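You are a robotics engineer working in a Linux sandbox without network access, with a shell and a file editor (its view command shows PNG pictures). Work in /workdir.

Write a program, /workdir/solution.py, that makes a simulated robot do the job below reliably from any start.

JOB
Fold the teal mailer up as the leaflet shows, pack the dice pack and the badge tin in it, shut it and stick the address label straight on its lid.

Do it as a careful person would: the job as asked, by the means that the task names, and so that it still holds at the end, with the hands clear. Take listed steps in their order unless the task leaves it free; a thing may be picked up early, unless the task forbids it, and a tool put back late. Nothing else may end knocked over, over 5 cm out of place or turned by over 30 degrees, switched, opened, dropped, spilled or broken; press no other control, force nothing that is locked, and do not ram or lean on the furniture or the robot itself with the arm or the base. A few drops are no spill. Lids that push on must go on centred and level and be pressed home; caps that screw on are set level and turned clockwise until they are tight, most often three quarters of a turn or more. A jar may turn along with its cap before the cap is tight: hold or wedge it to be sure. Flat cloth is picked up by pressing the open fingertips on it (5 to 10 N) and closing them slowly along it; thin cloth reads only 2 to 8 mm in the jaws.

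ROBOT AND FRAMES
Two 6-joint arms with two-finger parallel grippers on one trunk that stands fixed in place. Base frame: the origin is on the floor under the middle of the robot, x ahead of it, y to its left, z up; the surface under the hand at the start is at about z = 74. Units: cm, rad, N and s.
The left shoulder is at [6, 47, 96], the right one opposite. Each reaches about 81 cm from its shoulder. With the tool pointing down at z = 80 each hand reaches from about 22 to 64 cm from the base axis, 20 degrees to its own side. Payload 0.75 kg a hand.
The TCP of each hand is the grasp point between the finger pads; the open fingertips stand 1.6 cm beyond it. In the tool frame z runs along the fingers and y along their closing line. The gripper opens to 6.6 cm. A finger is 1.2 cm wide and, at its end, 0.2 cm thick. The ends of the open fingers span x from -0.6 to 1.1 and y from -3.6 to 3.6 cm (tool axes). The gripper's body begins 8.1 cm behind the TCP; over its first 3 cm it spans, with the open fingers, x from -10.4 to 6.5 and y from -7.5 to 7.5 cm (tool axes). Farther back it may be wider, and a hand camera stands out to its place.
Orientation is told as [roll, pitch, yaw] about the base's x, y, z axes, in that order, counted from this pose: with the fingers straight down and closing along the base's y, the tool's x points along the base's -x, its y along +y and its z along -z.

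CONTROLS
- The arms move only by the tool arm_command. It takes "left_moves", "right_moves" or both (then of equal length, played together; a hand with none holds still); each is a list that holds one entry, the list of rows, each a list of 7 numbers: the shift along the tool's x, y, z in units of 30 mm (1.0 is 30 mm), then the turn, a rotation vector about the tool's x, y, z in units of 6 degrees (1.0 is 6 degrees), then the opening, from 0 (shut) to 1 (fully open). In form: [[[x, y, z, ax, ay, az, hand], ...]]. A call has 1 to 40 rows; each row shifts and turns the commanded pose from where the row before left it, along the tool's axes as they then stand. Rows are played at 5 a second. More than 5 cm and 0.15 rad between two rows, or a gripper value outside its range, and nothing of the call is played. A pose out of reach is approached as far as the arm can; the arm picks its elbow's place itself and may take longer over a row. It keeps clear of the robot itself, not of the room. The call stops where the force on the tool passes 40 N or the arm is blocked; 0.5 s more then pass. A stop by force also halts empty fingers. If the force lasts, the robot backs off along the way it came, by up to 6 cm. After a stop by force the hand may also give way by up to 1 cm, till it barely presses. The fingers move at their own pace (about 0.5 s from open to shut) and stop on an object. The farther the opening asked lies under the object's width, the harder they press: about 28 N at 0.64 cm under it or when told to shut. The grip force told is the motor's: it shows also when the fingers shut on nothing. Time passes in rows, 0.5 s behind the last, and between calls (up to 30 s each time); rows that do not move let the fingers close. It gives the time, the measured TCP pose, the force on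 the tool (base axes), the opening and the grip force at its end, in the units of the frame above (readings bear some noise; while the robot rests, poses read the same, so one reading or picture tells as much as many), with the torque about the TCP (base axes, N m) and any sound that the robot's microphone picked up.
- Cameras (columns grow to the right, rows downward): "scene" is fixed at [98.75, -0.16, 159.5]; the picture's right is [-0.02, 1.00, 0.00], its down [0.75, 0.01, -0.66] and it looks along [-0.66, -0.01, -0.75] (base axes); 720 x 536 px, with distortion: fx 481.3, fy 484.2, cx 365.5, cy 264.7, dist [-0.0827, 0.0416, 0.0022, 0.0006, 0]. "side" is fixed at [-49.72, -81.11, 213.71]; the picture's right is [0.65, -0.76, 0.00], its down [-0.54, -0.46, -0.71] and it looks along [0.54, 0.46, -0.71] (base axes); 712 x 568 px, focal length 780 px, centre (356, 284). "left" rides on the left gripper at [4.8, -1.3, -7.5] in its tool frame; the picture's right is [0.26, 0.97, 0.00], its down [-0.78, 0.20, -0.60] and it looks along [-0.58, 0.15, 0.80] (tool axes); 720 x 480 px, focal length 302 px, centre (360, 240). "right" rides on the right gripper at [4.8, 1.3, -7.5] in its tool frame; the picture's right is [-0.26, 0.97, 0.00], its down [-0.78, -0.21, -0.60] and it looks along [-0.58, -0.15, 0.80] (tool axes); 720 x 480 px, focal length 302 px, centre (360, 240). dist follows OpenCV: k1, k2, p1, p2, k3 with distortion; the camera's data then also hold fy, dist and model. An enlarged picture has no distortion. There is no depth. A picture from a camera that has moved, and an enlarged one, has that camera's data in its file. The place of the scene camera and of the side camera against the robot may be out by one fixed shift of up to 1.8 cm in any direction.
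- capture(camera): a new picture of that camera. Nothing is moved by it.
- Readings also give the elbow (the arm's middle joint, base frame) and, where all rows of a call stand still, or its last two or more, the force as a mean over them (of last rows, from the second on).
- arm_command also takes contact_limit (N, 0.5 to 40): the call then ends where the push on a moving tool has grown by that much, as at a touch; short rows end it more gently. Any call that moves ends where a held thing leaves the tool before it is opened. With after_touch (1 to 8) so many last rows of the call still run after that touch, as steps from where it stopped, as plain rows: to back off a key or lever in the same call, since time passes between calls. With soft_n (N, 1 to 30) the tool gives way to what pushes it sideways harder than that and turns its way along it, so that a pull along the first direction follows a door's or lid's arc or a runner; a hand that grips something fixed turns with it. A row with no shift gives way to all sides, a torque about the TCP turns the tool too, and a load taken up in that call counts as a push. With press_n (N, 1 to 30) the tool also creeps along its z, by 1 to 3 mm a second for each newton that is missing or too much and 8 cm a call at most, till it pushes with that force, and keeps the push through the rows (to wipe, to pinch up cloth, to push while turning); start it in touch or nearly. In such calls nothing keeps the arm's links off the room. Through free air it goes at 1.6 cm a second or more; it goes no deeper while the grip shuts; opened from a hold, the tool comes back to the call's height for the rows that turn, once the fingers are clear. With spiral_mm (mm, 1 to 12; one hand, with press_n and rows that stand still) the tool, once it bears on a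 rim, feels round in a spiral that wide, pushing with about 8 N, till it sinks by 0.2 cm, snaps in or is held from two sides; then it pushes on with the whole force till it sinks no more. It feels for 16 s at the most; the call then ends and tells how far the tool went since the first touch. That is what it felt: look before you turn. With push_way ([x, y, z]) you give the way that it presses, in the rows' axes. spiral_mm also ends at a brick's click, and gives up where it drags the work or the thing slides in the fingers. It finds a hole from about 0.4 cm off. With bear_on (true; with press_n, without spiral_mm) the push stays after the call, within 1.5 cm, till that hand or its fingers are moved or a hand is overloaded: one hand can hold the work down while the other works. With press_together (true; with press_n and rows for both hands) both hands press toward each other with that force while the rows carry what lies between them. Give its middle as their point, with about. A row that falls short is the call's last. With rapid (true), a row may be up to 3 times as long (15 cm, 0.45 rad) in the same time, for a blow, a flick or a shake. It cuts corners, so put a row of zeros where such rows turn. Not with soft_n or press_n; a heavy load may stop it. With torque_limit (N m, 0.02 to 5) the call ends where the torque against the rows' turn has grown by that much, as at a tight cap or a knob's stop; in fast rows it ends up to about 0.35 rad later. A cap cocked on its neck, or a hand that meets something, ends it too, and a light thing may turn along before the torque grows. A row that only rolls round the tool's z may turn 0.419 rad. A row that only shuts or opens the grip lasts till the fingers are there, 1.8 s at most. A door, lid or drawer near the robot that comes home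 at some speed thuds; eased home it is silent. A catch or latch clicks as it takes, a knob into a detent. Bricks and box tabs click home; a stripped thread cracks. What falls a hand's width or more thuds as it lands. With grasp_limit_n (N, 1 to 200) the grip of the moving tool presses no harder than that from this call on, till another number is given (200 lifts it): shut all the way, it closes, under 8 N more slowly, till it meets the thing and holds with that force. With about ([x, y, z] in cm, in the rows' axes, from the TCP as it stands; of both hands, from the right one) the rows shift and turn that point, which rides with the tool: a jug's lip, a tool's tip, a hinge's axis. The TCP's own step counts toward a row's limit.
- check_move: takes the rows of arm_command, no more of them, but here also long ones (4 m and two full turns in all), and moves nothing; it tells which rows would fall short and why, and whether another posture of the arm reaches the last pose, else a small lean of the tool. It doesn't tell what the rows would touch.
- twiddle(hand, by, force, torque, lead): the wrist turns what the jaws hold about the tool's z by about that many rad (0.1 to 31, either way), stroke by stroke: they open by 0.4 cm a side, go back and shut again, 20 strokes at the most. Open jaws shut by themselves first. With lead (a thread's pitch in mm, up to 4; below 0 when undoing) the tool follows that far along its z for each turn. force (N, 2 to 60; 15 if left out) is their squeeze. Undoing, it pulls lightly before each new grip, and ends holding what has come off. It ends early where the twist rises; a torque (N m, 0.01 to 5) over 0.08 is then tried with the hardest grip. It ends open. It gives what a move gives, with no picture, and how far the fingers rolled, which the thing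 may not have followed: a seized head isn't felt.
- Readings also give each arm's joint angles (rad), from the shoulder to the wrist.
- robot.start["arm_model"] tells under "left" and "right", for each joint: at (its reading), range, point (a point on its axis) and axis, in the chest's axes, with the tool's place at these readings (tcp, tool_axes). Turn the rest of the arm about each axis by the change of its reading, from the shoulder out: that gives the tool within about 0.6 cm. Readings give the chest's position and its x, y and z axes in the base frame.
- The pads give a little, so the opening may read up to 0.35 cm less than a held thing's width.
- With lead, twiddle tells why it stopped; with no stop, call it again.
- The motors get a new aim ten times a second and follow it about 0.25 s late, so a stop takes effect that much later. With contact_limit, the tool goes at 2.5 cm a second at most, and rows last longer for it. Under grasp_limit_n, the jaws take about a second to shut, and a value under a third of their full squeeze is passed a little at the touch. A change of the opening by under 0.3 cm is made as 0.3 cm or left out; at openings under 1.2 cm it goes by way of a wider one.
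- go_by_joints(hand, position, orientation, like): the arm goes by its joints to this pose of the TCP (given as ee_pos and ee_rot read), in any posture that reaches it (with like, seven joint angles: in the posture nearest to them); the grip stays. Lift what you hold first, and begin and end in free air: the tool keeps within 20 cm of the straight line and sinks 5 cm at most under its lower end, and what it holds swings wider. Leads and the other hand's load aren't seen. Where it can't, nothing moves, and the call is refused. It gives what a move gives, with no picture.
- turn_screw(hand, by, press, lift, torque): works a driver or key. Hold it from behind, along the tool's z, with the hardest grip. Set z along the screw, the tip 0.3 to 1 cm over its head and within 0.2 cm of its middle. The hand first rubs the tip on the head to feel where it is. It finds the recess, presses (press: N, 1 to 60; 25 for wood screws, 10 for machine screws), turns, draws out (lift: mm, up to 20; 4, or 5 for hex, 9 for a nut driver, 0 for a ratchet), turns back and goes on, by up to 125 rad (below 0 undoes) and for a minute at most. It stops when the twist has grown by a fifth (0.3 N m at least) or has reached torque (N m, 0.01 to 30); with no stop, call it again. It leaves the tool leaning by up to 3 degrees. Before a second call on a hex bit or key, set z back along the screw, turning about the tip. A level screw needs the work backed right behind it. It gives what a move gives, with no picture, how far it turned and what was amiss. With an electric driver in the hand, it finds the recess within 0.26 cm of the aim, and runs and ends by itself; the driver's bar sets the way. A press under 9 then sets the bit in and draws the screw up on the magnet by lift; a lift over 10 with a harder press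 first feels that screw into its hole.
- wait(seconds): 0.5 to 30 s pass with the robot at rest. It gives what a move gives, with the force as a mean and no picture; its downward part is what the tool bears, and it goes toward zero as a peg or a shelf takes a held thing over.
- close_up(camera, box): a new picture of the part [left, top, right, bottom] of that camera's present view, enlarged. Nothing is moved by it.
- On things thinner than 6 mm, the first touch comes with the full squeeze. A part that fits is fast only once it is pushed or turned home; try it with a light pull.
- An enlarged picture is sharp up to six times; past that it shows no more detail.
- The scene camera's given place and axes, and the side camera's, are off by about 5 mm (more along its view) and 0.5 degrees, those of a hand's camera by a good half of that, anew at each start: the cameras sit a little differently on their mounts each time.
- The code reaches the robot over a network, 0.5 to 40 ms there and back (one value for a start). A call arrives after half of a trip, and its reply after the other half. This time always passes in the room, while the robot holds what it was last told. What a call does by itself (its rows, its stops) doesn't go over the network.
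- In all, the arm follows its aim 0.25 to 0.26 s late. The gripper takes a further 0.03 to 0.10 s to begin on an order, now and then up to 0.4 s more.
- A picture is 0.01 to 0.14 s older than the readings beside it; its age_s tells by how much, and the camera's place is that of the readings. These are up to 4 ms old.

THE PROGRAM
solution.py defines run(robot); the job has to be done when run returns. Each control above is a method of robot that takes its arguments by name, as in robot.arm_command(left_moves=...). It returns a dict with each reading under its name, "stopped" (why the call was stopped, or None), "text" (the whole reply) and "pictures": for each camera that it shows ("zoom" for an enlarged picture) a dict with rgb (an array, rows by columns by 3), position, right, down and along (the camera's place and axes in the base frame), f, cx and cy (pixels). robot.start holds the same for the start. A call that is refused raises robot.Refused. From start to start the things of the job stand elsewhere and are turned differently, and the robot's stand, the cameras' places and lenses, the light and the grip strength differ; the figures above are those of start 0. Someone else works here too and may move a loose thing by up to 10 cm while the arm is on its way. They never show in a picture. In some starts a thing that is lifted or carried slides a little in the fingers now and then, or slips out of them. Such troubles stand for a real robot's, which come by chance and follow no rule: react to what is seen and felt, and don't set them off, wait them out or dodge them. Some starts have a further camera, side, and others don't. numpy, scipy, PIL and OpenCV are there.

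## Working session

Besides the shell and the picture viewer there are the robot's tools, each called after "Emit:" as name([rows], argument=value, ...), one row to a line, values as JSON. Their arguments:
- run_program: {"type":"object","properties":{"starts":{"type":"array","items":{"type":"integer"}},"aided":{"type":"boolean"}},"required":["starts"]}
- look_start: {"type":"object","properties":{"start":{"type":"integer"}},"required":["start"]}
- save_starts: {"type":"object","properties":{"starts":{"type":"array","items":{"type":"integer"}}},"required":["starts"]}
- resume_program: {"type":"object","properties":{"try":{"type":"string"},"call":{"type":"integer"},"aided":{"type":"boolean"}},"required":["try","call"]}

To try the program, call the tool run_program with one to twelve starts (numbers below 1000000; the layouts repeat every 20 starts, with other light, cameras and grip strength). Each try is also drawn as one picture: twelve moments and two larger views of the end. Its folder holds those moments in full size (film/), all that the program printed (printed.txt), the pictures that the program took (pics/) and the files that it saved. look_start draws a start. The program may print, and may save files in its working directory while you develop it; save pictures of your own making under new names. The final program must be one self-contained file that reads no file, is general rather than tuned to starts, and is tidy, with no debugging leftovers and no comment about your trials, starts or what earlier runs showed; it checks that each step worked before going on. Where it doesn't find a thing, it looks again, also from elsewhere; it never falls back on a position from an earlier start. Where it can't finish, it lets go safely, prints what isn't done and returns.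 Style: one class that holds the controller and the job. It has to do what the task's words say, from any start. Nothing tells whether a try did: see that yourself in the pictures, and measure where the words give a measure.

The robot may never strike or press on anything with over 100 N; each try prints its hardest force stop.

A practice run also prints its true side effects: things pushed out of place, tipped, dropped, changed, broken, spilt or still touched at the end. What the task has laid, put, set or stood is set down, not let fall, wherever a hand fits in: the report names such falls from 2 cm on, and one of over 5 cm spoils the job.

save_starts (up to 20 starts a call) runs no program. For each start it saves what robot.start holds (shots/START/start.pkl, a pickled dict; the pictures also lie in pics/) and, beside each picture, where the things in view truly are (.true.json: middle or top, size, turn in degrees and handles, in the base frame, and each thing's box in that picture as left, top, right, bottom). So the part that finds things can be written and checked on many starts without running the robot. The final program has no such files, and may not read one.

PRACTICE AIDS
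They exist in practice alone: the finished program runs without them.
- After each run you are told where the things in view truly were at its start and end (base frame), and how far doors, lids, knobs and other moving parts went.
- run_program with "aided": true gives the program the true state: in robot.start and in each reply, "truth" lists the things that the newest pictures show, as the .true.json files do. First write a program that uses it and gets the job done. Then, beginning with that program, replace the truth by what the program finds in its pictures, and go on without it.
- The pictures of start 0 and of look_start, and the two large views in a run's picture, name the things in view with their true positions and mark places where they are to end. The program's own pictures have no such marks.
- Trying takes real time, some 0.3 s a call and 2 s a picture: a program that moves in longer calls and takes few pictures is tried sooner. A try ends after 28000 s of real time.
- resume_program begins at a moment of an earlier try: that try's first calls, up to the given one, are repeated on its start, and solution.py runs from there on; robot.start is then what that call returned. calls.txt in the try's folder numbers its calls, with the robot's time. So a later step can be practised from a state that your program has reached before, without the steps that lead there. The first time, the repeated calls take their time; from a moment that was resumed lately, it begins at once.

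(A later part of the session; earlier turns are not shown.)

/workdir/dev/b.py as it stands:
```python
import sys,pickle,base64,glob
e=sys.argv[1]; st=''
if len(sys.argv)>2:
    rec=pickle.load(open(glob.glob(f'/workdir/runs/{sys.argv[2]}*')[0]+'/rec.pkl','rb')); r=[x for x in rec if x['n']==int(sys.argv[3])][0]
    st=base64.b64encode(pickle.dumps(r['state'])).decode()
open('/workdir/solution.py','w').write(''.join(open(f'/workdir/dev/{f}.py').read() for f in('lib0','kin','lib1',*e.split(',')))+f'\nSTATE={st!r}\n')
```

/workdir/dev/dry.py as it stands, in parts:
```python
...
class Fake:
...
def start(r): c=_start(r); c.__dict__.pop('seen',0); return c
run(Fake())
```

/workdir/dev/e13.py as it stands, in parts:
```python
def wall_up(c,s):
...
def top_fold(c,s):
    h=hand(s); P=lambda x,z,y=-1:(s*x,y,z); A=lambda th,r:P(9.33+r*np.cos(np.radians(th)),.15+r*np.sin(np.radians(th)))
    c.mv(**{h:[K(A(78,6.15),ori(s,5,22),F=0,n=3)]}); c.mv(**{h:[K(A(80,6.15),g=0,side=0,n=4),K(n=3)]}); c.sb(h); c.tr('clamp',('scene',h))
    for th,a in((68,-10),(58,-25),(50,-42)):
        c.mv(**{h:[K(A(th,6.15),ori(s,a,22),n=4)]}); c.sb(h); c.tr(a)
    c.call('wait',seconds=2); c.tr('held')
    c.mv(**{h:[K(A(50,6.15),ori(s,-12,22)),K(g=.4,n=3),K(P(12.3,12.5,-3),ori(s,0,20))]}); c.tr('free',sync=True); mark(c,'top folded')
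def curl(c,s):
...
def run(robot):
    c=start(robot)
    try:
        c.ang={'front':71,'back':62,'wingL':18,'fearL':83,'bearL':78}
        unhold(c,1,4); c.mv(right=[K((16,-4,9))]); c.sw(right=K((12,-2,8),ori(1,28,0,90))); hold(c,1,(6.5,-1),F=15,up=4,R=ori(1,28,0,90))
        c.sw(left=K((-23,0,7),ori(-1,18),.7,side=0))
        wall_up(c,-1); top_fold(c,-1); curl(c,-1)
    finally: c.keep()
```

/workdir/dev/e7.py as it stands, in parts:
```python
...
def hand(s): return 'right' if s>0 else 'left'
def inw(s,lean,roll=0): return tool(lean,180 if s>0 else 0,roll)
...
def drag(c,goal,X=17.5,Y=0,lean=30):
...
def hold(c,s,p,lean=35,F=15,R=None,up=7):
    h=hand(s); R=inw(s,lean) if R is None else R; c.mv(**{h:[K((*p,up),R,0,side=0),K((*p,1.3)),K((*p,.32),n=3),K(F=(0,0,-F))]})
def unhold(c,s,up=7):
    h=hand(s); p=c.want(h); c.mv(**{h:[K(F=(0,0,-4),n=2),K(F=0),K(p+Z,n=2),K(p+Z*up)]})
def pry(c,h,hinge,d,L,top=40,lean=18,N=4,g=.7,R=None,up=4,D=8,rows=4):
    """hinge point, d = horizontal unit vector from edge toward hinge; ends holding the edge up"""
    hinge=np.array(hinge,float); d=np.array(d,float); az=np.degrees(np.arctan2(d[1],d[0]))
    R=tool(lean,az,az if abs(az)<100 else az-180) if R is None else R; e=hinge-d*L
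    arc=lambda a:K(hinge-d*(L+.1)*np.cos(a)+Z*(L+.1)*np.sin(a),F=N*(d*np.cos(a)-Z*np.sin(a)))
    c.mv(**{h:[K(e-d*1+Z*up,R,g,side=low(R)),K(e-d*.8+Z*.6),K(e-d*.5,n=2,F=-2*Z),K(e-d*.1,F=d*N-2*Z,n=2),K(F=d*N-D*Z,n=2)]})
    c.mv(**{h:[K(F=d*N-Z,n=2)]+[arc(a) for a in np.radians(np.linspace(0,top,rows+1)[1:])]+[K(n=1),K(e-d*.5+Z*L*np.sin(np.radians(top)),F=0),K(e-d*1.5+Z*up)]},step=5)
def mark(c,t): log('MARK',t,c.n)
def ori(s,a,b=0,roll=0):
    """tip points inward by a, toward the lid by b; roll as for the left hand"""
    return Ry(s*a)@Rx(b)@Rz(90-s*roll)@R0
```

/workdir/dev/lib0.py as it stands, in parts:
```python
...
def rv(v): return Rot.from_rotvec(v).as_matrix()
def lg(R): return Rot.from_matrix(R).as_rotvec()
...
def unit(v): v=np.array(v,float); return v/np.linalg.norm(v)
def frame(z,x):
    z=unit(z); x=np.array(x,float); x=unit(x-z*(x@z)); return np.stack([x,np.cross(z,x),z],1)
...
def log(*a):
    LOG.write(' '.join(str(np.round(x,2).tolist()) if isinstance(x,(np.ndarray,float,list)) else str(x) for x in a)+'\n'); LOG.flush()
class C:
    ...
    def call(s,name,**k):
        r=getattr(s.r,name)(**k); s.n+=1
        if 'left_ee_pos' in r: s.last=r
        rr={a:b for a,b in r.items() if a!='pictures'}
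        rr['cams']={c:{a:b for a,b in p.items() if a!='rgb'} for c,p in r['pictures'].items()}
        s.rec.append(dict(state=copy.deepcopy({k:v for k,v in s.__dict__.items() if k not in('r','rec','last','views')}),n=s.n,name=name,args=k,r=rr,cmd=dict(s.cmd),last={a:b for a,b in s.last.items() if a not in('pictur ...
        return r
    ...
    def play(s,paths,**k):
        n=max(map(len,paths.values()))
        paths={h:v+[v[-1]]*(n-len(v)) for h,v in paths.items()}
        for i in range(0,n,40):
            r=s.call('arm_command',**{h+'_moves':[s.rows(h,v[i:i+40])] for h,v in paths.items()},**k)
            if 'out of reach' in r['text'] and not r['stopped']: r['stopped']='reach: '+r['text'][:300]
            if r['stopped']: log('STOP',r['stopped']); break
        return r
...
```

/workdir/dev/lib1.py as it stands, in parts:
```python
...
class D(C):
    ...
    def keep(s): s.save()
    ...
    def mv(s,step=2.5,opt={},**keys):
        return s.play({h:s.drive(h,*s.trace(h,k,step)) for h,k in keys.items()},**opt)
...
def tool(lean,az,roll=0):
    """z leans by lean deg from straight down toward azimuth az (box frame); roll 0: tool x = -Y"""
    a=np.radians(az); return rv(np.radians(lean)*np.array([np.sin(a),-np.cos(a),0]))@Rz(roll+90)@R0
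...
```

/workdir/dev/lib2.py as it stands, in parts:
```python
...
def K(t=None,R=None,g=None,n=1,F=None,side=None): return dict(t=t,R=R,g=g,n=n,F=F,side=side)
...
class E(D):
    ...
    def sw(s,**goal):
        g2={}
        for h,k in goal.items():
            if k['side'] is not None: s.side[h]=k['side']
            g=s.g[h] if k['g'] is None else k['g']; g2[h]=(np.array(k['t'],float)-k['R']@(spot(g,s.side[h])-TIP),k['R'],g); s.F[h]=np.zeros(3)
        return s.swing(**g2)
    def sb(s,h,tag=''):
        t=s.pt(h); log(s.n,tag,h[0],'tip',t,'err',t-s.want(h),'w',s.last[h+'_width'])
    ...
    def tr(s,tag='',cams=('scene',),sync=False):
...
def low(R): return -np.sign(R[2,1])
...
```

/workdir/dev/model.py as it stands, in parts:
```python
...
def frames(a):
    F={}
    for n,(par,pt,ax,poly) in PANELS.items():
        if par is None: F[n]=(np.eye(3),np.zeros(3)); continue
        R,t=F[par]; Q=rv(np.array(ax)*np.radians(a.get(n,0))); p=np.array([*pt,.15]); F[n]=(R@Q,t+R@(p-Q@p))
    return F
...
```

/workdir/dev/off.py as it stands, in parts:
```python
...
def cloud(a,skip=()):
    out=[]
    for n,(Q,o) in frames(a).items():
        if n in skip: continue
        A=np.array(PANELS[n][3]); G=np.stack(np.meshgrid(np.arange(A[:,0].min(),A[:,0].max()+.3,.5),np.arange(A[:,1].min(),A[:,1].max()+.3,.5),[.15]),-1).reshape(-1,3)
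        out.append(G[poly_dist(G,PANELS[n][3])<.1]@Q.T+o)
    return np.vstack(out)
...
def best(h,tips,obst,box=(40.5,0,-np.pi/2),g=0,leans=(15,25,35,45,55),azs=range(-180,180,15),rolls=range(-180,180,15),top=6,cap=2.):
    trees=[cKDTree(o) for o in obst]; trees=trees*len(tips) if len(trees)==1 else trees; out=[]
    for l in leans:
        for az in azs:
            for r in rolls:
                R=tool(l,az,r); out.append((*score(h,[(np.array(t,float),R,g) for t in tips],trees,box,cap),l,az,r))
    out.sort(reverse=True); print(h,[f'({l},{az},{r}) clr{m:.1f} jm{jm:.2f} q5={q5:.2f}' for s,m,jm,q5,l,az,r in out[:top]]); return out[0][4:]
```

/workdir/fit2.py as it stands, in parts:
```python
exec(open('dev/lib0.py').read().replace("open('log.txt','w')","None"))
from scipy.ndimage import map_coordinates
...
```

Emit:
resume_program(try="031_start14", call=118, aided=true)

```text
start 14: the program crashed; ended at 262 s after 8 calls; force stops 0; side effects: mailer is still touched; mailer left inner is still touched; picture: runs/035_start14/film.png
truly, at the start (base frame, cm): teal mailer middle [32.6, 1.7, 74.1], turned -103.0 degrees; dice pack middle [39.8, 39.2, 74.9], turned -36.0 degrees; teal mailer inside top [33.0, 1.7, 74.3], turned -103.0 degrees; badge tin middle [49.3, 39.2, 74.8], turned -11.0 degrees; address label middle [34.6, -36.4, 81.5], turned -88.0 degrees; teal mailer right back ear middle [38.1, -11.1, 74.1], turned to 0.0 degrees (shut 90.0, open 0.0); teal mailer right outer wall middle [29.9, -10.3, 74.1], turned to -0.0 degrees (shut 90.0, open 0.0); teal mailer right wall top middle [29.2, -13.5, 74.1], turned to 0.0 degrees (shut 90.0, open 0.0); teal mailer right inner wall middle [28.5, -16.6, 74.1], turned to 0.0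 degrees (shut 90.0, open 0.0); teal mailer back wall middle [40.7, -0.1, 74.1], turned to -0.0 degrees (shut 90.0, open 0.0); teal mailer right front ear middle [22.1, -7.6, 74.1], turned to -0.0 degrees (shut 90.0, open 0.0); teal mailer right lid wing middle [46.5, -12.0, 74.1], turned to 0.0 degrees (shut 90.0, open 0.0); teal mailer left inner wall middle [36.6, 20.1, 74.1], turned to 0.0 degrees (shut 90.0, open 0.0); teal mailer left wall top middle [35.9, 17.0, 74.1], turned to 0.0 degrees (shut 90.0, open 0.0); teal mailer lid middle [48.7, -1.8, 74.1], turned to -0.0 degrees (shut 90.0, open 0.0); teal mailer front wall middle [24.4, 3.5, 74.1], turned to 0.0 degrees (shut 90.0, open 0.0)
truly, at the end (base frame, cm): teal mailer middle [41.4, 0.4, 74.1], turned -91.0 degrees; dice pack middle [39.8, 39.2, 74.9], turned -36.0 degrees; teal mailer inside top [41.8, 0.4, 74.3], turned -91.0 degrees; badge tin middle [49.3, 39.2, 74.8], turned -11.0 degrees; address label middle [34.6, -36.4, 81.5], turned -88.0 degrees; teal mailer left inner wall middle [41.8, 19.2, 74.3], turned to 1.0 degrees (shut 90.0, open 0.0); teal mailer left wall top middle [41.7, 16.0, 74.2], turned to 1.0 degrees (shut 90.0, open 0.0); teal mailer right outer wall middle [41.1, -11.9, 74.2], turned to 0.1 degrees (shut 90.0, open 0.0); teal mailer right front ear middle [34.8, -10.8, 76.8], turned to -0.6 degrees (shut 90.0, open 0.0); teal mailer left outer wall middle [41.6, 12.7, 74.2], turned to 0.1 degrees (shut 90.0, open 0.0); teal mailer right wall top middle [41.0, -15.2, 74.2], turned to 1.2 degrees (shut 90.0, open 0.0); teal mailer right back ear middle [47.8, -11.1, 76.6], turned to -0.1 degrees (shut 90.0, open 0.0); teal mailer front wall middle [35.0, 0.5, 76.9],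 turned to 70.6 degrees (shut 90.0, open 0.0); teal mailer back wall middle [48.2, 0.3, 76.8], turned to 61.9 degrees (shut 90.0, open 0.0); teal mailer left front ear middle [37.5, 9.8, 77.6], turned to 83.0 degrees (shut 90.0, open 0.0); teal mailer right inner wall middle [41.0, -18.4, 74.2], turned to 0.1 degrees (shut 90.0, open 0.0)
truly, parts that move: teal mailer right back ear turns from 90 (shut) to 0 (open) degrees: 0 at the start, -0.1 to 0 on the way, -0.1 at the end; teal mailer right outer wall turns from 90 (shut) to 0 (open) degrees: -0 at the start, -0.1 to 0.1 on the way, 0.1 at the end; teal mailer right wall top turns from 90 (shut) to 0 (open) degrees: 0 at the start, 0 to 1.8 on the way, 1.2 at the end; teal mailer right inner wall turns from 90 (shut) to 0 (open) degrees: 0 at the start, 0 to 0.1 on the way, 0.1 at the end; teal mailer back wall turns from 90 (shut) to 0 (open) degrees: -0 at the start, -0 to 61.9 on the way, 61.9 at the end; teal mailer right front ear turns from 90 (shut) to 0 (open) degrees: -0 at the start, -0.6 to -0 on the way, -0.6 at the end; teal mailer right lid wing turns from 90 (shut) to 0 (open) degrees: 0 at the start, 0 to 0.3 on the way, 0.3 at the end; teal mailer left inner wall turns from 90 (shut) to 0 (open) degrees: 0 at the start, 0 to 1.3 on the way, 1 at the end
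Traceback (most recent call last):
  File "solution.py", line 401, in run
    wall_up(c,-1); top_fold(c,-1); curl(c,-1)
    ~~~~~~~^^^^^^
  File "solution.py", line 373, in wall_up
    pry(c,h,(s*9.33,0,0),(-s,0,0),12.24,top=48,N=3,R=ori(s,18),rows=9,up=5); c.tr('pried',('scene',h),sync=True)
    ~~~^^^^^^^^^^^^^^^^^^^^^^^^^^^^^^^^^^^^^^^^^^^^^^^^^^^^^^^^^^^^^^^^^^^^
  File "solution.py", line 365, in pry
    c.mv(**{h:[K(F=d*N-Z,n=2)]+[arc(a) for a in np.radians(np.linspace(0,top,rows+1)[1:])]+[K(n=1),K(e-d*.5+Z*L*np.sin(np.radians(top)),F=0),K(e-d*1.5+Z*up)]},step=5)
    ~~~~^^^^^^^^^^^^^^^^^^^^^^^^^^^^^^^^^^^^^^^^^^^^^^^^^^^^^^^^^^^^^^^^^^^^^^^^^^^^^^^^^^^^^^^^^^^^^^^^^^^^^^^^^^^^^^^^^^^^^^^^^^^^^^^^^^^^^^^^^^^^^^^^^^^^^^^^^^^^^^
  File "solution.py", line 196, in mv
    return s.play({h:s.drive(h,*s.trace(h,k,step)) for h,k in keys.items()},**opt)
           ~~~~~~^^^^^^^^^^^^^^^^^^^^^^^^^^^^^^^^^^^^^^^^^^^^^^^^^^^^^^^^^^^^^^^^^
  File "solution.py", line 299, in _play
    r=C.play(s,paths,**k)
  File "solution.py", line 46, in play
    r=s.call('arm_command',**{h+'_moves':[s.rows(h,v[i:i+40])] for h,v in paths.items()},**k)
  File "solution.py", line 23, in call
    r=getattr(s.r,name)(**k); s.n+=1
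Refused: row 13 steps farther than a row can; nothing moved
```

```bash
cd /workdir; dev/l
```

```text
/workdir/runs/035_start14
  File "solution.py", line 23, in call
    r=getattr(s.r,name)(**k); s.n+=1
           ~~~~~~~~~~~~^^
Refused: row 13 steps farther than a row can; nothing moved
```

```bash
cd /workdir; python3 - <<'E'
s=open('dev/lib0.py').read()
s=s.replace("""        for i in range(0,n,40):
""","""        prev={h:s.cmd[h] for h in paths}; fine={h:[] for h in paths}
        for i in range(n):
            m=int(max(np.ceil(max(np.linalg.norm(v[i][0]-prev[h][0])/4.8,np.linalg.norm(lg(prev[h][1].T@v[i][1]))/.14,.5)) for h,v in paths.items()))
            for h,v in paths.items():
                p,R=prev[h]; q,Q,g=v[i]; w=lg(R.T@Q); fine[h]+=[(p+(q-p)*j/m,R@rv(w*j/m),g) for j in range(1,m+1)]; prev[h]=(q,Q)
        paths=fine; n=len(fine[h])
        for i in range(0,n,40):
""")
open('dev/lib0.py','w').write(s)
s=open('dev/e13.py').read()
s=s.replace("    finally: c.keep()","    except Exception as e: log('EXC',repr(e))\n    finally: c.keep()")
open('dev/e13.py','w').write(s)
s=open('dev/dry.py').read()
s=s.replace("run(Fake())","log=lambda *a:print(*a) if a[0]=='EXC' else None\nrun(Fake())")
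open('dev/dry.py','w').write(s)
E
python3 dev/b.py lib2,model,e7,e13 031 118 && python3 dev/dry.py
```

```text
150 r=c.mv(**{h:[K(g=0,n=4),K(n=3)]}); c.sb(h); c.tr(' | 7 l.fing/fearL=-0.1@2
151 c.mv(**{h:[K(g=.5,n=3),K(P(9,9,-3))]}); c.tr('rele | 6 l.fing/fearL=-0.1@0
```

Emit:
resume_program(try="031_start14", call=118, aided=true)

```text
start 14: the program ran to its end; ended at 309 s after 60 calls; force stops 0; side effects: mailer is still touched; picture: runs/036_start14/film.png
truly, at the start (base frame, cm): teal mailer middle [32.6, 1.7, 74.1], turned -103.0 degrees; dice pack middle [39.8, 39.2, 74.9], turned -36.0 degrees; teal mailer inside top [33.0, 1.7, 74.3], turned -103.0 degrees; badge tin middle [49.3, 39.2, 74.8], turned -11.0 degrees; address label middle [34.6, -36.4, 81.5], turned -88.0 degrees; teal mailer right back ear middle [38.1, -11.1, 74.1], turned to 0.0 degrees (shut 90.0, open 0.0); teal mailer right outer wall middle [29.9, -10.3, 74.1], turned to -0.0 degrees (shut 90.0, open 0.0); teal mailer right wall top middle [29.2, -13.5, 74.1], turned to 0.0 degrees (shut 90.0, open 0.0); teal mailer right inner wall middle [28.5, -16.6, 74.1], turned to 0.0 degrees (shut 90.0, open 0.0); teal mailer back wall middle [40.7, -0.1, 74.1], turned to -0.0 degrees (shut 90.0, open 0.0); teal mailer right front ear middle [22.1, -7.6, 74.1], turned to -0.0 degrees (shut 90.0, open 0.0); teal mailer right lid wing middle [46.5, -12.0, 74.1], turned to 0.0 degrees (shut 90.0, open 0.0); teal mailer left inner wall middle [36.6, 20.1, 74.1], turned to 0.0 degrees (shut 90.0, open 0.0); teal mailer left wall top middle [35.9, 17.0, 74.1], turned to 0.0 degrees (shut 90.0, open 0.0); teal mailer lid middle [48.7, -1.8, 74.1], turned to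 -0.0 degrees (shut 90.0, open 0.0); teal mailer front wall middle [24.4, 3.5, 74.1], turned to 0.0 degrees (shut 90.0, open 0.0)
truly, at the end (base frame, cm): teal mailer middle [41.2, 0.5, 74.1], turned -90.0 degrees; dice pack middle [39.8, 39.2, 74.9], turned -36.0 degrees; teal mailer inside top [41.6, 0.5, 74.3], turned -90.0 degrees; badge tin middle [49.3, 39.2, 74.8], turned -11.0 degrees; address label middle [34.6, -36.4, 81.5], turned -88.0 degrees; teal mailer right outer wall middle [41.2, -11.8, 74.2], turned to 0.7 degrees (shut 90.0, open 0.0); teal mailer left inner wall middle [41.3, 10.9, 80.7], turned to 62.7 degrees (shut 90.0, open 0.0); teal mailer right front ear middle [34.9, -10.9, 76.8], turned to -0.6 degrees (shut 90.0, open 0.0); teal mailer left front ear middle [37.3, 9.8, 77.5], turned to 83.0 degrees (shut 90.0, open 0.0); teal mailer left wall top middle [41.3, 13.5, 79.1], turned to 39.7 degrees (shut 90.0, open 0.0); teal mailer right wall top middle [41.2, -15.1, 74.2], turned to 1.2 degrees (shut 90.0, open 0.0); teal mailer right back ear middle [47.9, -10.9, 76.7], turned to -0.1 degrees (shut 90.0, open 0.0); teal mailer front wall middle [35.0, 0.5, 76.9], turned to 72.9 degrees (shut 90.0, open 0.0); teal mailer left outer wall middle [41.3, 11.7, 76.5], turned to 51.2 degrees (shut 90.0, open 0.0); teal mailer back wall middle [48.0, 0.4, 76.8], turned to 63.1 degrees (shut 90.0, open 0.0); teal mailer right inner wall middle [41.1, -18.3, 74.3], turned to 0.1 degrees (shut 90.0, open 0.0)
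truly, parts that move: teal mailer right back ear turns from 90 (shut) to 0 (open) degrees: 0 at the start, -0.1 to 0 on the way, -0.1 at the end; teal mailer right outer wall turns from 90 (shut) to 0 (open) degrees: -0 at the start, -0.1 to 0.8 on the way, 0.7 at the end; teal mailer right wall top turns from 90 (shut) to 0 (open) degrees: 0 at the start, 0 to 1.8 on the way, 1.2 at the end; teal mailer right inner wall turns from 90 (shut) to 0 (open) degrees: 0 at the start, 0 to 0.1 on the way, 0.1 at the end; teal mailer back wall turns from 90 (shut) to 0 (open) degrees: -0 at the start, -0 to 63.1 on the way, 63.1 at the end; teal mailer right front ear turns from 90 (shut) to 0 (open) degrees: -0 at the start, -0.6 to -0 on the way, -0.6 at the end; teal mailer right lid wing turns from 90 (shut) to 0 (open) degrees: 0 at the start, 0 to 0.3 on the way, 0.3 at the end; teal mailer left inner wall turns from 90 (shut) to 0 (open) degrees: 0 at the start, -0.1 to 110.7 on the way, 62.7 at the end
```

```bash
cd /workdir; dev/l
```

```text
/workdir/runs/036_start14
128 T pried [41.4 0.4 74.1] -91.0 0 bw=61.9 fw=70.7 lfe=83.0 low=12.6 rwt=1.2
129  l tip [-19.41 -1.03 1.4] err [0.09 -0.03 0.1] w 6.02
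130 T under [41.4 0.4 74.1] -91.0 0 lbe=77.5 low=13.6
131  l tip [-17.06 -1.18 2.3] err [0.24 -0.18 0.1] w 4.65
132 T 50 [41.4 0.4 74.1] -91.0 0 liw=1.6 low=21.5 lwt=1.8
133  l tip [-14.67 -1.03 3.75] err [-0.05 -0.03 0.17] w 2.69
134 T 50 [41.4 0.4 74.1] -91.0 0 low=35.2 lwt=2.7
135  l tip [-12.84 -1.0 5.34] err [0.05 0.0 0.11] w 2.13
136 T 32 [41.4 0.4 74.1] -91.0 0 low=57.2
137  l tip [-11.04 -1.16 6.24] err [0.2 -0.16 0.2] w 2.13
138 T 15 [41.4 0.4 74.1] -91.0 0 lbe=81.8 lfe=83.7 low=75.8 lwt=2.0
139  l tip [-9.42 -1.1 6.38] err [0.02 -0.1 0.03] w 2.13
140 T -3 [41.4 0.4 74.1] -91.0 0 lbe=90.5 lfe=90.7 low=90.6
MARK outer up 141
143  l tip [-10.41 -0.98 6.17] err [-0.01 0.02 -0.03] w 0.21
145 T clamp [41.4 0.4 74.1] -91.0 0 lbe=83.6 lfe=85.0 low=79.0 lwt=5.0
146  l tip [-11.35 -0.98 5.92] err [0.28 0.02 0.06] w 0.21
147 T -10 [41.3 0.4 74.1] -91.0 0 lbe=77.8 lfe=83.0 liw=3.7 low=68.7 lwt=27.0 row=0.8
148  l tip [-12.28 -1.1 5.46] err [0.31 -0.1 0.09] w 0.21
149 T -25 [41.3 0.4 74.1] -91.0 0 low=58.3 lwt=51.1
150  l tip [-12.78 -1.15 5.03] err [0.5 -0.15 0.17] w 0.21
151 T -42 [41.3 0.4 74.1] -91.0 0 liw=5.1 low=51.0 lwt=74.7
153 T held [41.2 0.5 74.1] -90.0 0 lfe=83.7
155 T free [41.3 0.5 74.1] -90.0 0 lfe=82.3 liw=1.5 low=48.0 lwt=40.3
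MARK top folded 155
157  l tip [-10.95 -1.05 9.86] err [0.05 -0.05 0.06] w 6.54
158 T (11 9.8) [41.3 0.5 74.1] -90.0 0 liw=2.2 low=59.8 lwt=46.5
159  l tip [-7.82 -1.15 9.07] err [0.18 -0.15 0.07] w 6.54
160 T (8 9) [41.3 0.5 74.1] -90.0 0 lbe=81.4 lfe=83.4 liw=4.0 low=75.1 lwt=56.8
161  l tip [-5.8 -1.18 7.49] err [0.2 -0.18 -0.01] w 6.54
162 T (6 7.5) [41.3 0.5 74.1] -90.0 0 lbe=87.5 lfe=87.0 liw=8.3 low=83.8 lwt=71.6
163  l tip [-4.76 -1.17 5.93] err [0.04 -0.17 0.13] w 6.58
164 T (4.8 5.8) [41.3 0.4 74.1] -90.0 0 fw=71.7 lbe=101.6 lfe=105.1 liw=35.5 low=92.2 lwt=62.6
165  l tip [-4.63 -0.96 4.55] err [0.37 0.04 0.55] w 5.95
166 T (5 4) [41.3 0.4 74.1] -90.0 0 lfe=106.2 liw=78.1 low=95.1 lwt=38.4
167  l tip [-5.76 -0.91 3.44] err [0.44 0.09 0.74] w 4.17
168 T (6.2 2.7) [41.3 0.4 74.1] -90.0 0 bw=62.6 lbe=89.0 lfe=88.8 liw=92.6 low=88.3 lwt=47.4
169  l tip [-6.38 -0.91 3.18] err [1.12 0.09 0.98] w 2.9
170 T (7.5 2.2) [41.3 0.5 74.1] -90.0 0 liw=107.2 low=89.1 lwt=40.5
MARK straddled 170
172 T near [41.3 0.5 74.1] -90.0 0 fw=72.4 liw=110.3 lwt=39.1
173  l tip [-7.95 -0.95 3.07] err [1.05 0.05 0.77] w 2.76
175 T squeezed [41.3 0.5 74.1] -90.0 0 
178 T released [41.2 0.5 74.1] -90.0 0 lbe=77.6 lfe=83.0 liw=62.7 low=51.2
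```

```bash
cd /workdir
cat > dev/e14.py <<'E'
def side(s,lean,az,roll): return tool(lean,az,roll) if s<0 else tool(lean,180-az,-roll)
def run(robot):
    c=start(robot)
    try:
        c.ang={'back':72,'wingL':18}
        h='left'; X=4; R=tool(30,45,30); R=ori(-1,25,0,20); c.busy=['front','fearL','fearR']
        P=lambda a,r=4.9:np.array([X,-5.4-r*np.cos(np.radians(a)),r*np.sin(np.radians(a))]); N=lambda a:np.array([0,np.sin(np.radians(a)),np.cos(np.radians(a))])
        unhold(c,1,3); c.mv(right=[K((8,-3,3))]); hold(c,1,(12,2),F=16,up=4,R=tool(40,200,100))
        c.sw(left=K((-8,-13,9),tool(15,60,30),0,side=0)); R=tool(30,45,30); X=6
        c.mv(left=[K(P(0,7.5)+Z*6,R),K(P(0,7.2)+Z*.7),K(P(8,5.3))]+[K(P(a),F=N(a)*np.interp(a,[15,45],[.5,2.2])) for a in range(15,136,8)]); c.sb(h); c.tr('ploughed')
        for a,F in((150,3),(160,4),(168,5)):
            c.mv(left=[K(P(a,5.1),F=N(a)*F,n=3)]); c.sb(h,a); c.tr(a)
        c.call('wait',seconds=5); c.tr('over')
        c.mv(left=[K(P(a),F=0) for a in range(143,70,-12)]+[K(P(60,7))]); c.tr('free'); c.call('wait',seconds=20); c.tr('20s')
        c.mv(left=[K(P(70)),K(P(80)),K(P(88),F=N(88)),K(n=2)]); c.tr('pushed'); c.call('wait',seconds=20); c.mv(left=[K(P(60,7),F=0)]); c.tr('free');c.call('wait',seconds=5); c.tr('5s')
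        c.mv(left=[K(P(60,7)+[-8,0,3])]); c.tr('front',sync=True); mark(c,'front done')
    except Exception as e: log('EXC',repr(e))
    finally: c.keep()
E
python3 dev/b.py lib2,model,e7,e14 030 88 && python3 dev/dry.py
```

```text
91 unhold(c,1,3); c.mv(right=[K((8,-3,3))]); hold(c,1 | 12 r.rail/wingR=0.3@2
93 c.mv(left=[K(P(0,7.5)+Z*6,R),K(P(0,7.2)+Z*.7),K(P( | 26 l.cam/platform=0.5@8
```

Emit:
resume_program(try="030_start14", call=88, aided=true)

```text
start 14: the program ran to its end; ended at 244 s after 27 calls; force stops 0; side effects: mailer right side is still touched; picture: runs/037_start14/film.png
truly, at the start (base frame, cm): teal mailer middle [32.6, 1.7, 74.1], turned -103.0 degrees; dice pack middle [39.8, 39.2, 74.9], turned -36.0 degrees; teal mailer inside top [33.0, 1.7, 74.3], turned -103.0 degrees; badge tin middle [49.3, 39.2, 74.8], turned -11.0 degrees; address label middle [34.6, -36.4, 81.5], turned -88.0 degrees; teal mailer right back ear middle [38.1, -11.1, 74.1], turned to 0.0 degrees (shut 90.0, open 0.0); teal mailer right outer wall middle [29.9, -10.3, 74.1], turned to -0.0 degrees (shut 90.0, open 0.0); teal mailer right wall top middle [29.2, -13.5, 74.1], turned to 0.0 degrees (shut 90.0, open 0.0); teal mailer right inner wall middle [28.5, -16.6, 74.1], turned to 0.0 degrees (shut 90.0, open 0.0); teal mailer back wall middle [40.7, -0.1, 74.1], turned to -0.0 degrees (shut 90.0, open 0.0); teal mailer right front ear middle [22.1, -7.6, 74.1], turned to -0.0 degrees (shut 90.0, open 0.0); teal mailer right lid wing middle [46.5, -12.0, 74.1], turned to 0.0 degrees (shut 90.0, open 0.0); teal mailer left inner wall middle [36.6, 20.1, 74.1], turned to 0.0 degrees (shut 90.0, open 0.0); teal mailer left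 wall top middle [35.9, 17.0, 74.1], turned to 0.0 degrees (shut 90.0, open 0.0); teal mailer lid middle [48.7, -1.8, 74.1], turned to -0.0 degrees (shut 90.0, open 0.0); teal mailer front wall middle [24.4, 3.5, 74.1], turned to 0.0 degrees (shut 90.0, open 0.0)
truly, at the end (base frame, cm): teal mailer middle [41.5, 0.1, 74.2], turned -92.0 degrees; dice pack middle [39.8, 39.2, 74.9], turned -36.0 degrees; teal mailer inside top [41.9, 0.1, 74.3], turned -92.0 degrees; badge tin middle [49.3, 39.2, 74.8], turned -11.0 degrees; address label middle [34.6, -36.4, 81.5], turned -88.0 degrees; teal mailer right outer wall middle [41.1, -12.2, 74.1], turned to -0.1 degrees (shut 90.0, open 0.0); teal mailer right wall top middle [41.0, -15.5, 74.1], turned to 1.8 degrees (shut 90.0, open 0.0); teal mailer right back ear middle [47.4, -11.5, 76.8], turned to -0.1 degrees (shut 90.0, open 0.0); teal mailer right inner wall middle [40.9, -18.7, 74.2], turned to 0.1 degrees (shut 90.0, open 0.0); teal mailer right front ear middle [34.9, -10.9, 76.9], turned to -19.3 degrees (shut 90.0, open 0.0); teal mailer front wall middle [36.1, 0.3, 77.1], turned to 89.1 degrees (shut 90.0, open 0.0); teal mailer right lid wing middle [50.0, -10.6, 84.8], turned to 0.3 degrees (shut 90.0, open 0.0); teal mailer left front ear middle [35.7, 11.5, 77.0], turned to -19.3 degrees (shut 90.0, open 0.0); teal mailer back wall middle [47.9, -0.1, 77.0], turned to 71.8 degrees (shut 90.0, open 0.0); teal mailer lid middle [50.4, -0.2, 84.8], turned to 0.6 degrees (shut 90.0, open 0.0); teal mailer left outer wall middle [42.0, 12.4, 74.2], turned to -0.0 degrees (shut 90.0, open 0.0)
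truly, parts that move: teal mailer right back ear turns from 90 (shut) to 0 (open) degrees: 0 at the start, -0.1 to 0 on the way, -0.1 at the end; teal mailer right outer wall turns from 90 (shut) to 0 (open) degrees: -0 at the start, -0.1 to 0.9 on the way, -0.1 at the end; teal mailer right wall top turns from 90 (shut) to 0 (open) degrees: 0 at the start, -0.2 to 2.1 on the way, 1.8 at the end; teal mailer right inner wall turns from 90 (shut) to 0 (open) degrees: 0 at the start, 0 to 0.1 on the way, 0.1 at the end; teal mailer back wall turns from 90 (shut) to 0 (open) degrees: -0 at the start, -0 to 72 on the way, 71.8 at the end; teal mailer right front ear turns from 90 (shut) to 0 (open) degrees: -0 at the start, -46.4 to 1.1 on the way, -19.3 at the end; teal mailer right lid wing turns from 90 (shut) to 0 (open) degrees: 0 at the start, 0 to 0.3 on the way, 0.3 at the end; teal mailer left inner wall turns from 90 (shut) to 0 (open) degrees: 0 at the start, 0 to 0.2 on the way, 0.2 at the end
```

```bash
cd /workdir; dev/l
```

```text
/workdir/runs/037_start14
93  l tip [7.04 -3.59 3.69] err [1.04 -1.65 0.22] w 0.0
94 T ploughed [41.1 0.4 74.3] -91.0 1 bw=71.8 fw=120.6 lfe=9.0 low=-3.8 row=0.9 rwt=2.1
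95 150 l tip [7.1 -2.67 2.9] err [1.1 -1.69 0.35] w 0.0
96 T 150 [41.1 0.4 74.3] -91.0 1 fw=136.8 lfe=1.5 low=-2.7 rfe=-2.5
97 160 l tip [7.06 -2.23 2.63] err [1.06 -1.62 0.89] w 0.0
98 T 160 [41.3 0.3 74.1] -91.0 0 fw=142.2 lfe=-8.1 low=0 rfe=-9.0 row=-0.1
99 168 l tip [7.18 -1.91 2.34] err [1.18 -1.5 1.28] w 0.0
100 T 168 [41.5 0.1 74.1] -92.0 0 fw=146.5 lfe=-19.9 rfe=-19.2
102 T over [41.5 0.1 74.1] -92.0 0 fw=153.5 lfe=-46.5 rfe=-46.4
104 T free [41.5 0.1 74.2] -92.0 0 fw=89.1 lfe=-19.4 rfe=-19.4
106 T 20s [41.5 0.1 74.2] -92.0 0 
108 T pushed [41.5 0.1 74.2] -92.0 0 fw=95.3
111 T free [41.5 0.1 74.2] -92.0 0 fw=89.1
113 T 5s [41.5 0.1 74.2] -92.0 0 
115 T front [41.5 0.1 74.2] -92.0 0 
MARK front done 115
```

```bash
cd /workdir
cat > /tmp/a.py <<'E'
exec(open('/workdir/dev/off.py').read())
a={'front':88,'back':88,'wingL':5}
for end,name in((-1,'fearL'),(1,'bearL')):
    tips=[];ob=[]
    for e,z,off in((-20,3,1.2),(30,3,.5),(90,3,.5),(120,2.2,.5),(152,1.4,.5)):
        A={**a,name:e}; 
        if end>0: A['fearL']=88
        Q,o=frames(A)[name]; tips.append(o+Q@[-12.7,end*(5.25+z),-off]); ob.append(cloud(A))
    best('left',tips,ob,(41,0,-np.pi/2),leans=(30,40,48,54),azs=range(-45,60,10),rolls=range(-90,91,15),top=8)
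E
python3 /tmp/a.py
```

```text
left ['(48,-5,-75) clr1.3 jm0.50 q5=0.69', '(54,-5,-75) clr1.1 jm0.47 q5=0.77', '(48,-5,15) clr1.2 jm0.49 q5=0.69', '(54,-5,30) clr0.7 jm0.46 q5=0.78', '(40,-5,30) clr0.9 jm0.52 q5=0.59', '(54,5,-60) clr0.8 jm0.51 q5=0.68', '(54,-5,-90) clr0.6 jm0.47 q5=0.77', '(48,-5,30) clr0.7 jm0.49 q5=0.69']
left ['(54,15,-75) clr0.9 jm0.46 q5=0.58', '(48,15,0) clr0.8 jm0.48 q5=0.49', '(54,15,0) clr0.7 jm0.45 q5=0.59', '(54,15,15) clr0.7 jm0.45 q5=0.59', '(54,5,-15) clr0.5 jm0.41 q5=0.70', '(54,5,-90) clr0.5 jm0.42 q5=0.69', '(54,5,-30) clr0.3 jm0.41 q5=0.70', '(48,15,15) clr0.5 jm0.48 q5=0.49']
```

```bash
cd /workdir; cat > dev/e15.py <<'E'
def side(s,lean,az,roll): return tool(lean,az,roll) if s<0 else tool(lean,180-az,-roll)
def flap(name,a,p,yaw,up):
    Q,o=frames(a)[name]; z=np.array([np.cos(np.radians(yaw)),np.sin(np.radians(yaw)),0])
    return o+Q@[*p,.15],Q@frame(z,[0,up,0])
def scoop(c,edge,t,R,deep=1.5):
    h='left'; d=unit(R[:,2]*[1,1,0]); p=np.array(edge)+d*deep
    c.sw(left=K(p-d*3.5+Z*6,R,.4,side=low(R)))
    c.mv(left=[K(p-d*3.3+Z*1),K(p-d*3+Z*.45,n=2),K(p+Z*.45,n=5),K(p+Z*1),K(t+[0,0,-.2],n=3),K(t,g=0,n=5),K(n=3)]); c.side[h]=0; c.sb(h,'pinch'); c.tr('pinch')
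def arc(end,X,a,r,off=0):
    u=np.radians(a); n=np.array([0,-end*np.sin(u),np.cos(u)]); return np.array([X,end*(5.4+r*np.cos(u)),.15+r*np.sin(u)])-off*n,n
def back_wall(c):
    h='left'; c.ang={}; c.busy=['wingL']
    hold(c,1,(4,16),F=18)
    pry(c,h,(-8.22,17.6,0),(1,0,0),4.92,top=42,N=5.5); c.tr('pried',sync=True)
    wing=lambda th:flap('wingL',{'back':th,'wingL':np.interp(th,[0,45,90],[40,15,-14])},(-11.6,18.2),-12,1)
    scoop(c,(-13.1,18.5,0),*wing(0))
    unhold(c,1); hold(c,1,(15.3,0),40,16); mark(c,'pinched'); c.busy=['wingL','lid','tuck','back']
    c.mv(left=[K(*wing(th)) for th in np.linspace(0,138,28)[1:]]); c.sb(h); c.tr(138); c.ang={'back':128}
    unhold(c,1); R=ori(1,20,-15); c.busy=['wingL']
    c.mv(right=[K((12,6,9),R),K(arc(1,4,128,5,2.5)[0]),K(arc(1,4,128,5,.4)[0],n=2)]); c.ang={'back':150}
    for a,F in((140,2.5),(152,4),(160,5)):
        p,n=arc(1,4,a,5,.3); c.mv(left=[K(*wing(min(a+3,153)),n=4)],right=[K(p,F=n*F,n=4)]); c.sb('right',a); c.tr(a)
    c.call('wait',seconds=4); c.tr('over')
    c.mv(right=[K(arc(1,4,128,5,3)[0],F=0),K((14,6,9))],left=[K(*wing(140),n=3)]); c.ang={'back':100}; c.busy=['wingL','lid','tuck','back']
    hold(c,1,(15.3,0),40,12); c.mv(left=[K(*wing(th)) for th in np.linspace(140,98,9)[1:]])
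    t,R=wing(98); c.mv(left=[K(g=.5,n=4),K(t-R[:,2]*6)]); c.tr('released'); c.ang={'back':88}; c.busy=[]
    c.mv(left=[K(t-R[:,2]*9+[0,-6,0])]); unhold(c,1); c.tr('end',sync=True); mark(c,'back done')
def to_p2(c):
    c.sw(left=K((-20,0,10),inw(-1,30),0,side=0)); drag(c,(42,0,-np.pi/2)); mark(c,'P2')
def front_wall(c):
    h='left'; X=6
    hold(c,1,(3,-3),F=16,R=inw(1,40,110)); c.busy=['front','fearL','fearR']
    pry(c,h,(-9,-8,0),(1,0,0),4.9,top=45,N=3,R=tool(18,0,0),rows=5); c.tr('pried',sync=True)
    ear=lambda th:flap('fearL',{'front':th,'fearL':np.interp(th,[0,50],[40,30])},(-12.3,-8.6),6,1)
    scoop(c,(-13.9,-8.7,0),*ear(0))
    c.mv(left=[K(*ear(th)) for th in(*range(5,46,5),40,30)]); t,R=ear(30); c.mv(left=[K(g=.4,n=4),K(t-R[:,2]*5)]); c.tr('released',sync=True); mark(c,'front set')
    R=tool(30,45,30); P=lambda a,r=4.9:arc(-1,X,a,r)[0]; N=lambda a:arc(-1,X,a,1)[1]
    unhold(c,1,3); c.mv(right=[K((8,-4,3))]); hold(c,1,(12,0),F=16,up=4,R=tool(40,200,100))
    c.sw(left=K((-8,-13,9),tool(15,60,30),0,side=0))
    c.mv(left=[K(P(0,7.5)+Z*6,R),K(P(0,7.2)+Z*.55),K(P(8,5.3))]+[K(P(a),F=N(a)*np.interp(a,[15,45],[.5,2.2])) for a in range(15,136,8)]+[K(P(a,5.1),F=N(a)*F,n=3) for a,F in((150,3),(165,4.7))]); c.tr('ploughed')
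    c.call('wait',seconds=4); c.tr('over')
    c.mv(left=[K(P(a),F=0) for a in range(143,70,-12)]+[K(P(60,7)),K(P(60,7)+[-8,0,3])]); c.ang['front']=88; c.busy=[]; c.tr('front',sync=True); mark(c,'front done')
def ear(c,s,end):
    h=hand(s); name=('fear' if end<0 else 'bear')+'LR'[s>0]; c.busy=[name]
    def at(e,off=.5,r=3.7):
        Q,o=frames({**c.ang,name:e})[name]; return o+Q@[s*(9+r),end*(5.25+np.interp(e,[90,152],[3,1.4])),-off],Q[:,2]
    R=side(s,*((48,-5,15) if end<0 else (52,15,0)))
    c.mv(**{h:[K(at(-20,1.5,7)[0]+Z*2,R,0,side=0),K(at(-20,1.5)[0])]+[K(at(e)[0],F=at(e)[1]*np.interp(e,[0,25],[0,.8])) for e in np.linspace(0,158,14)]}); c.sb(h,name); c.tr(name)
    c.call('wait',seconds=3)
    c.mv(**{h:[K(at(e)[0],F=0) for e in np.linspace(158,75,5)[1:]]+[K(at(75,6)[0]+Z*2)]}); c.ang[name]=88; c.tr()
def left_ears(c):
    c.mv(left=[K((-14,-12,7),tool(25,60,30))]); c.sw(left=K((-17,-9,7),side(-1,48,-5,15),0))
    ear(c,-1,-1); c.mv(left=[K((-18,3,5))]); ear(c,-1,1); mark(c,'ears')
def left_wall(c):
    unhold(c,1,4); c.mv(right=[K((14,-6,10))]); c.sw(right=K((12,-3,8),ori(1,28,0,90))); hold(c,1,(6.5,-2.5),F=15,up=4,R=ori(1,28,0,90))
    c.sw(left=K((-23,0,7),ori(-1,18),.7,side=0))
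    wall_up(c,-1); top_fold(c,-1); curl(c,-1)
def run(robot):
    c=start(robot)
    try:
        c.tr('start',sync=True)
        for f in STAGES: globals()[f](c)
    except Exception as e: log('EXC',repr(e))
    finally: c.keep()
E
python3 - <<'E'
s=open('/workdir/dev/b.py').read()
s=s.replace("+f'\\nSTATE={st!r}\\n')","+f'\\nSTATE={st!r}\\nSTAGES={sys.argv[4].split(\",\") if len(sys.argv)>4 else []}\\n')")
open('/workdir/dev/b.py','w').write(s)
E
python3 dev/b.py lib2,model,e7,e13,e15 019 29 back_wall,to_p2,front_wall,left_ears,left_wall && python3 dev/dry.py; grep TRUTH runs/019*/log.txt | head -3
```

```text
34 c.sw(left=K(p-d*3.5+Z*6,R,.4,side=low(R))) | 50  lq5=2.86
35 c.mv(left=[K(p-d*3.3+Z*1),K(p-d*3+Z*.45,n=2),K(p+Z | 22  lq5=2.86
37 unhold(c,1); hold(c,1,(15.3,0),40,16); mark(c,'pin | 17 r.rail/feeder=0.0@10
39 c.mv(left=[K(*wing(th)) for th in np.linspace(0,13 | 44 r.rail/feeder=0.0@0
40 unhold(c,1); R=ori(1,20,-15); c.busy=['wingL'] | 8 r.rail/feeder=0.0@0
44 p,n=arc(1,4,a,5,.3); c.mv(left=[K(*wing(min(a+3,15 | 4 r.fing/back=-0.0@3 r.fing/lid=-0.0@3
47 hold(c,1,(15.3,0),40,12); c.mv(left=[K(*wing(th))  | 13 r.rail/feeder=0.0@6
48 hold(c,1,(15.3,0),40,12); c.mv(left=[K(*wing(th))  | 8 r.rail/feeder=0.0@0
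49 t,R=wing(98); c.mv(left=[K(g=.5,n=4),K(t-R[:,2]*6) | 7 r.rail/feeder=0.0@0
50 c.mv(left=[K(t-R[:,2]*9+[0,-6,0])]); unhold(c,1);  | 3 r.rail/feeder=0.0@0
51 c.mv(left=[K(t-R[:,2]*9+[0,-6,0])]); unhold(c,1);  | 8 r.rail/feeder=0.0@0
53 c.mv(**{hand(s):[K((s*(X+2),Y,8),inw(s,lean),0,sid | 8 r.rail/feeder=0.0@4
54 c.mv(**{hand(s):[K(d*u+rz(a*u)@P[s],rz(a*u)@inw(s, | 12 r.rail/feeder=0.0@0
55 c.mv(**{hand(s):[K(F=(0,0,-5),n=2),K(F=0),K(P[s]+Z | 8 r.rail/feeder=0.0@0
61 c.mv(left=[K(*ear(th)) for th in(*range(5,46,5),40 | 12  lq5=2.94
67 c.mv(left=[K(P(0,7.5)+Z*6,R),K(P(0,7.2)+Z*.55),K(P | 32 l.big/lid=-0.1@30
77 c.mv(**{h:[K(at(-20,1.5,7)[0]+Z*2,R,0,side=0),K(at | 21 l.big/wingL=0.4@18
79 c.mv(**{h:[K(at(e)[0],F=0) for e in np.linspace(15 | 7 l.big/wingL=0.5@0
84 unhold(c,1,4); c.mv(right=[K((14,-6,10))]); c.sw(r | 11 r.rail/wingR=0.5@8
85 c.sw(left=K((-23,0,7),ori(-1,18),.7,side=0)) | 25 r.rail/wingR=0.5@0
86 pry(c,h,(s*9.33,0,0),(-s,0,0),12.24,top=48,N=3,R=o | 10 r.rail/wingR=0.5@0
87 pry(c,h,(s*9.33,0,0),(-s,0,0),12.24,top=48,N=3,R=o | 14 r.rail/wingR=0.5@0
88 R=ori(s,50); c.mv(**{h:[K(P(25,4),R,.9,side=low(R) | 13 r.rail/wingR=0.5@0
89 c.mv(**{h:[K(p,ori(s,a,b),g,F=V(np.cos(np.radians( | 3 r.rail/wingR=0.5@0
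90 c.mv(**{h:[K(p,ori(s,a,b),g,F=V(np.cos(np.radians( | 3 r.rail/wingR=0.5@0
91 c.mv(**{h:[K(p,ori(s,a,b),g,F=V(np.cos(np.radians( | 4 r.rail/wingR=0.5@0
92 c.mv(**{h:[K(p,ori(s,a,b),g,F=V(np.cos(np.radians( | 4 r.rail/wingR=0.5@0
93 c.mv(**{h:[K(p,ori(s,a,b),g,F=V(np.cos(np.radians( | 4 r.rail/wingR=0.5@0 l.big/tuck=-0.0@2
95 c.mv(**{h:[K(A(78,6.15),ori(s,5,22),F=0,n=3)]}); c | 3 r.rail/wingR=0.5@0
96 c.mv(**{h:[K(A(78,6.15),ori(s,5,22),F=0,n=3)]}); c | 7 r.rail/wingR=0.5@0
97 c.mv(**{h:[K(A(th,6.15),ori(s,a,22),n=4)]}); c.sb( | 4 r.rail/wingR=0.5@0 l.big/tuck=0.6@2
98 c.mv(**{h:[K(A(th,6.15),ori(s,a,22),n=4)]}); c.sb( | 4 l.big/tuck=0.5@2 r.rail/wingR=0.5@0 l.big/lid=0.5@3
99 c.mv(**{h:[K(A(th,6.15),ori(s,a,22),n=4)]}); c.sb( | 4 l.big/lid=0.4@2 l.big/tuck=0.5@0 r.rail/wingR=0.5@0 l.rail/front=0.1@3
101 c.mv(**{h:[K(A(50,6.15),ori(s,-12,22)),K(g=.4,n=3) | 13 l.big/lid=0.4@0 l.big/tuck=0.5@0 r.rail/wingR=0.5@0
102 R=ori(s,20,10); c.mv(**{h:[K(P(15,13),R,1.,side=-l | 6 r.rail/wingR=0.5@0
103 c.mv(**{h:[K(P(x,z),ori(s,a,b),g,F=V(*F),n=3)]});  | 3 r.rail/wingR=0.5@0
104 c.mv(**{h:[K(P(x,z),ori(s,a,b),g,F=V(*F),n=3)]});  | 3 r.rail/wingR=0.5@0
105 c.mv(**{h:[K(P(x,z),ori(s,a,b),g,F=V(*F),n=3)]});  | 3 r.rail/wingR=0.5@0
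106 c.mv(**{h:[K(P(x,z),ori(s,a,b),g,F=V(*F),n=3)]});  | 3 r.rail/wingR=0.5@0
107 c.mv(**{h:[K(P(x,z),ori(s,a,b),g,F=V(*F),n=3)]});  | 3 r.rail/wingR=0.5@0 l.big/lid=0.5@2 l.big/wingL=0.2@2
108 c.mv(**{h:[K(P(x,z),ori(s,a,b),g,F=V(*F),n=3)]});  | 3 l.big/lid=0.1@0 l.big/wingL=0.0@0 r.rail/wingR=0.5@0
109 c.mv(**{h:[K(P(x,z),ori(s,a,b),g,F=V(*F),n=3)]});  | 3 l.big/lid=0.5@0 l.big/wingL=0.5@0 r.rail/wingR=0.5@0
110 c.mv(**{h:[K(P(9,2.3),ori(s,0,22),.25,F=0,side=0,n | 3 l.big/lid=0.5@0 l.big/wingL=0.5@0 r.rail/wingR=0.5@0
111 r=c.mv(**{h:[K(g=0,n=4),K(n=3)]}); c.sb(h); c.tr(' | 7 l.big/lid=0.5@0 l.big/wingL=0.5@0 r.rail/wingR=0.5@0 l.fing/fearL=-0.1@4
112 c.mv(**{h:[K(g=.5,n=3),K(P(9,9,-3))]}); c.tr('rele | 6 l.big/lid=0.5@0 l.big/wingL=0.5@0 r.rail/wingR=0.5@0
21 TRUTH start t 39.2 [32.6, 1.7, 74.1] -103.0 0 
29 TRUTH dragged t 54.8 [32.6, 0.3, 74.2] -92.0 0 
32 TRUTH pried t 65.0 [32.6, 0.3, 74.2] -92.0 0 
```

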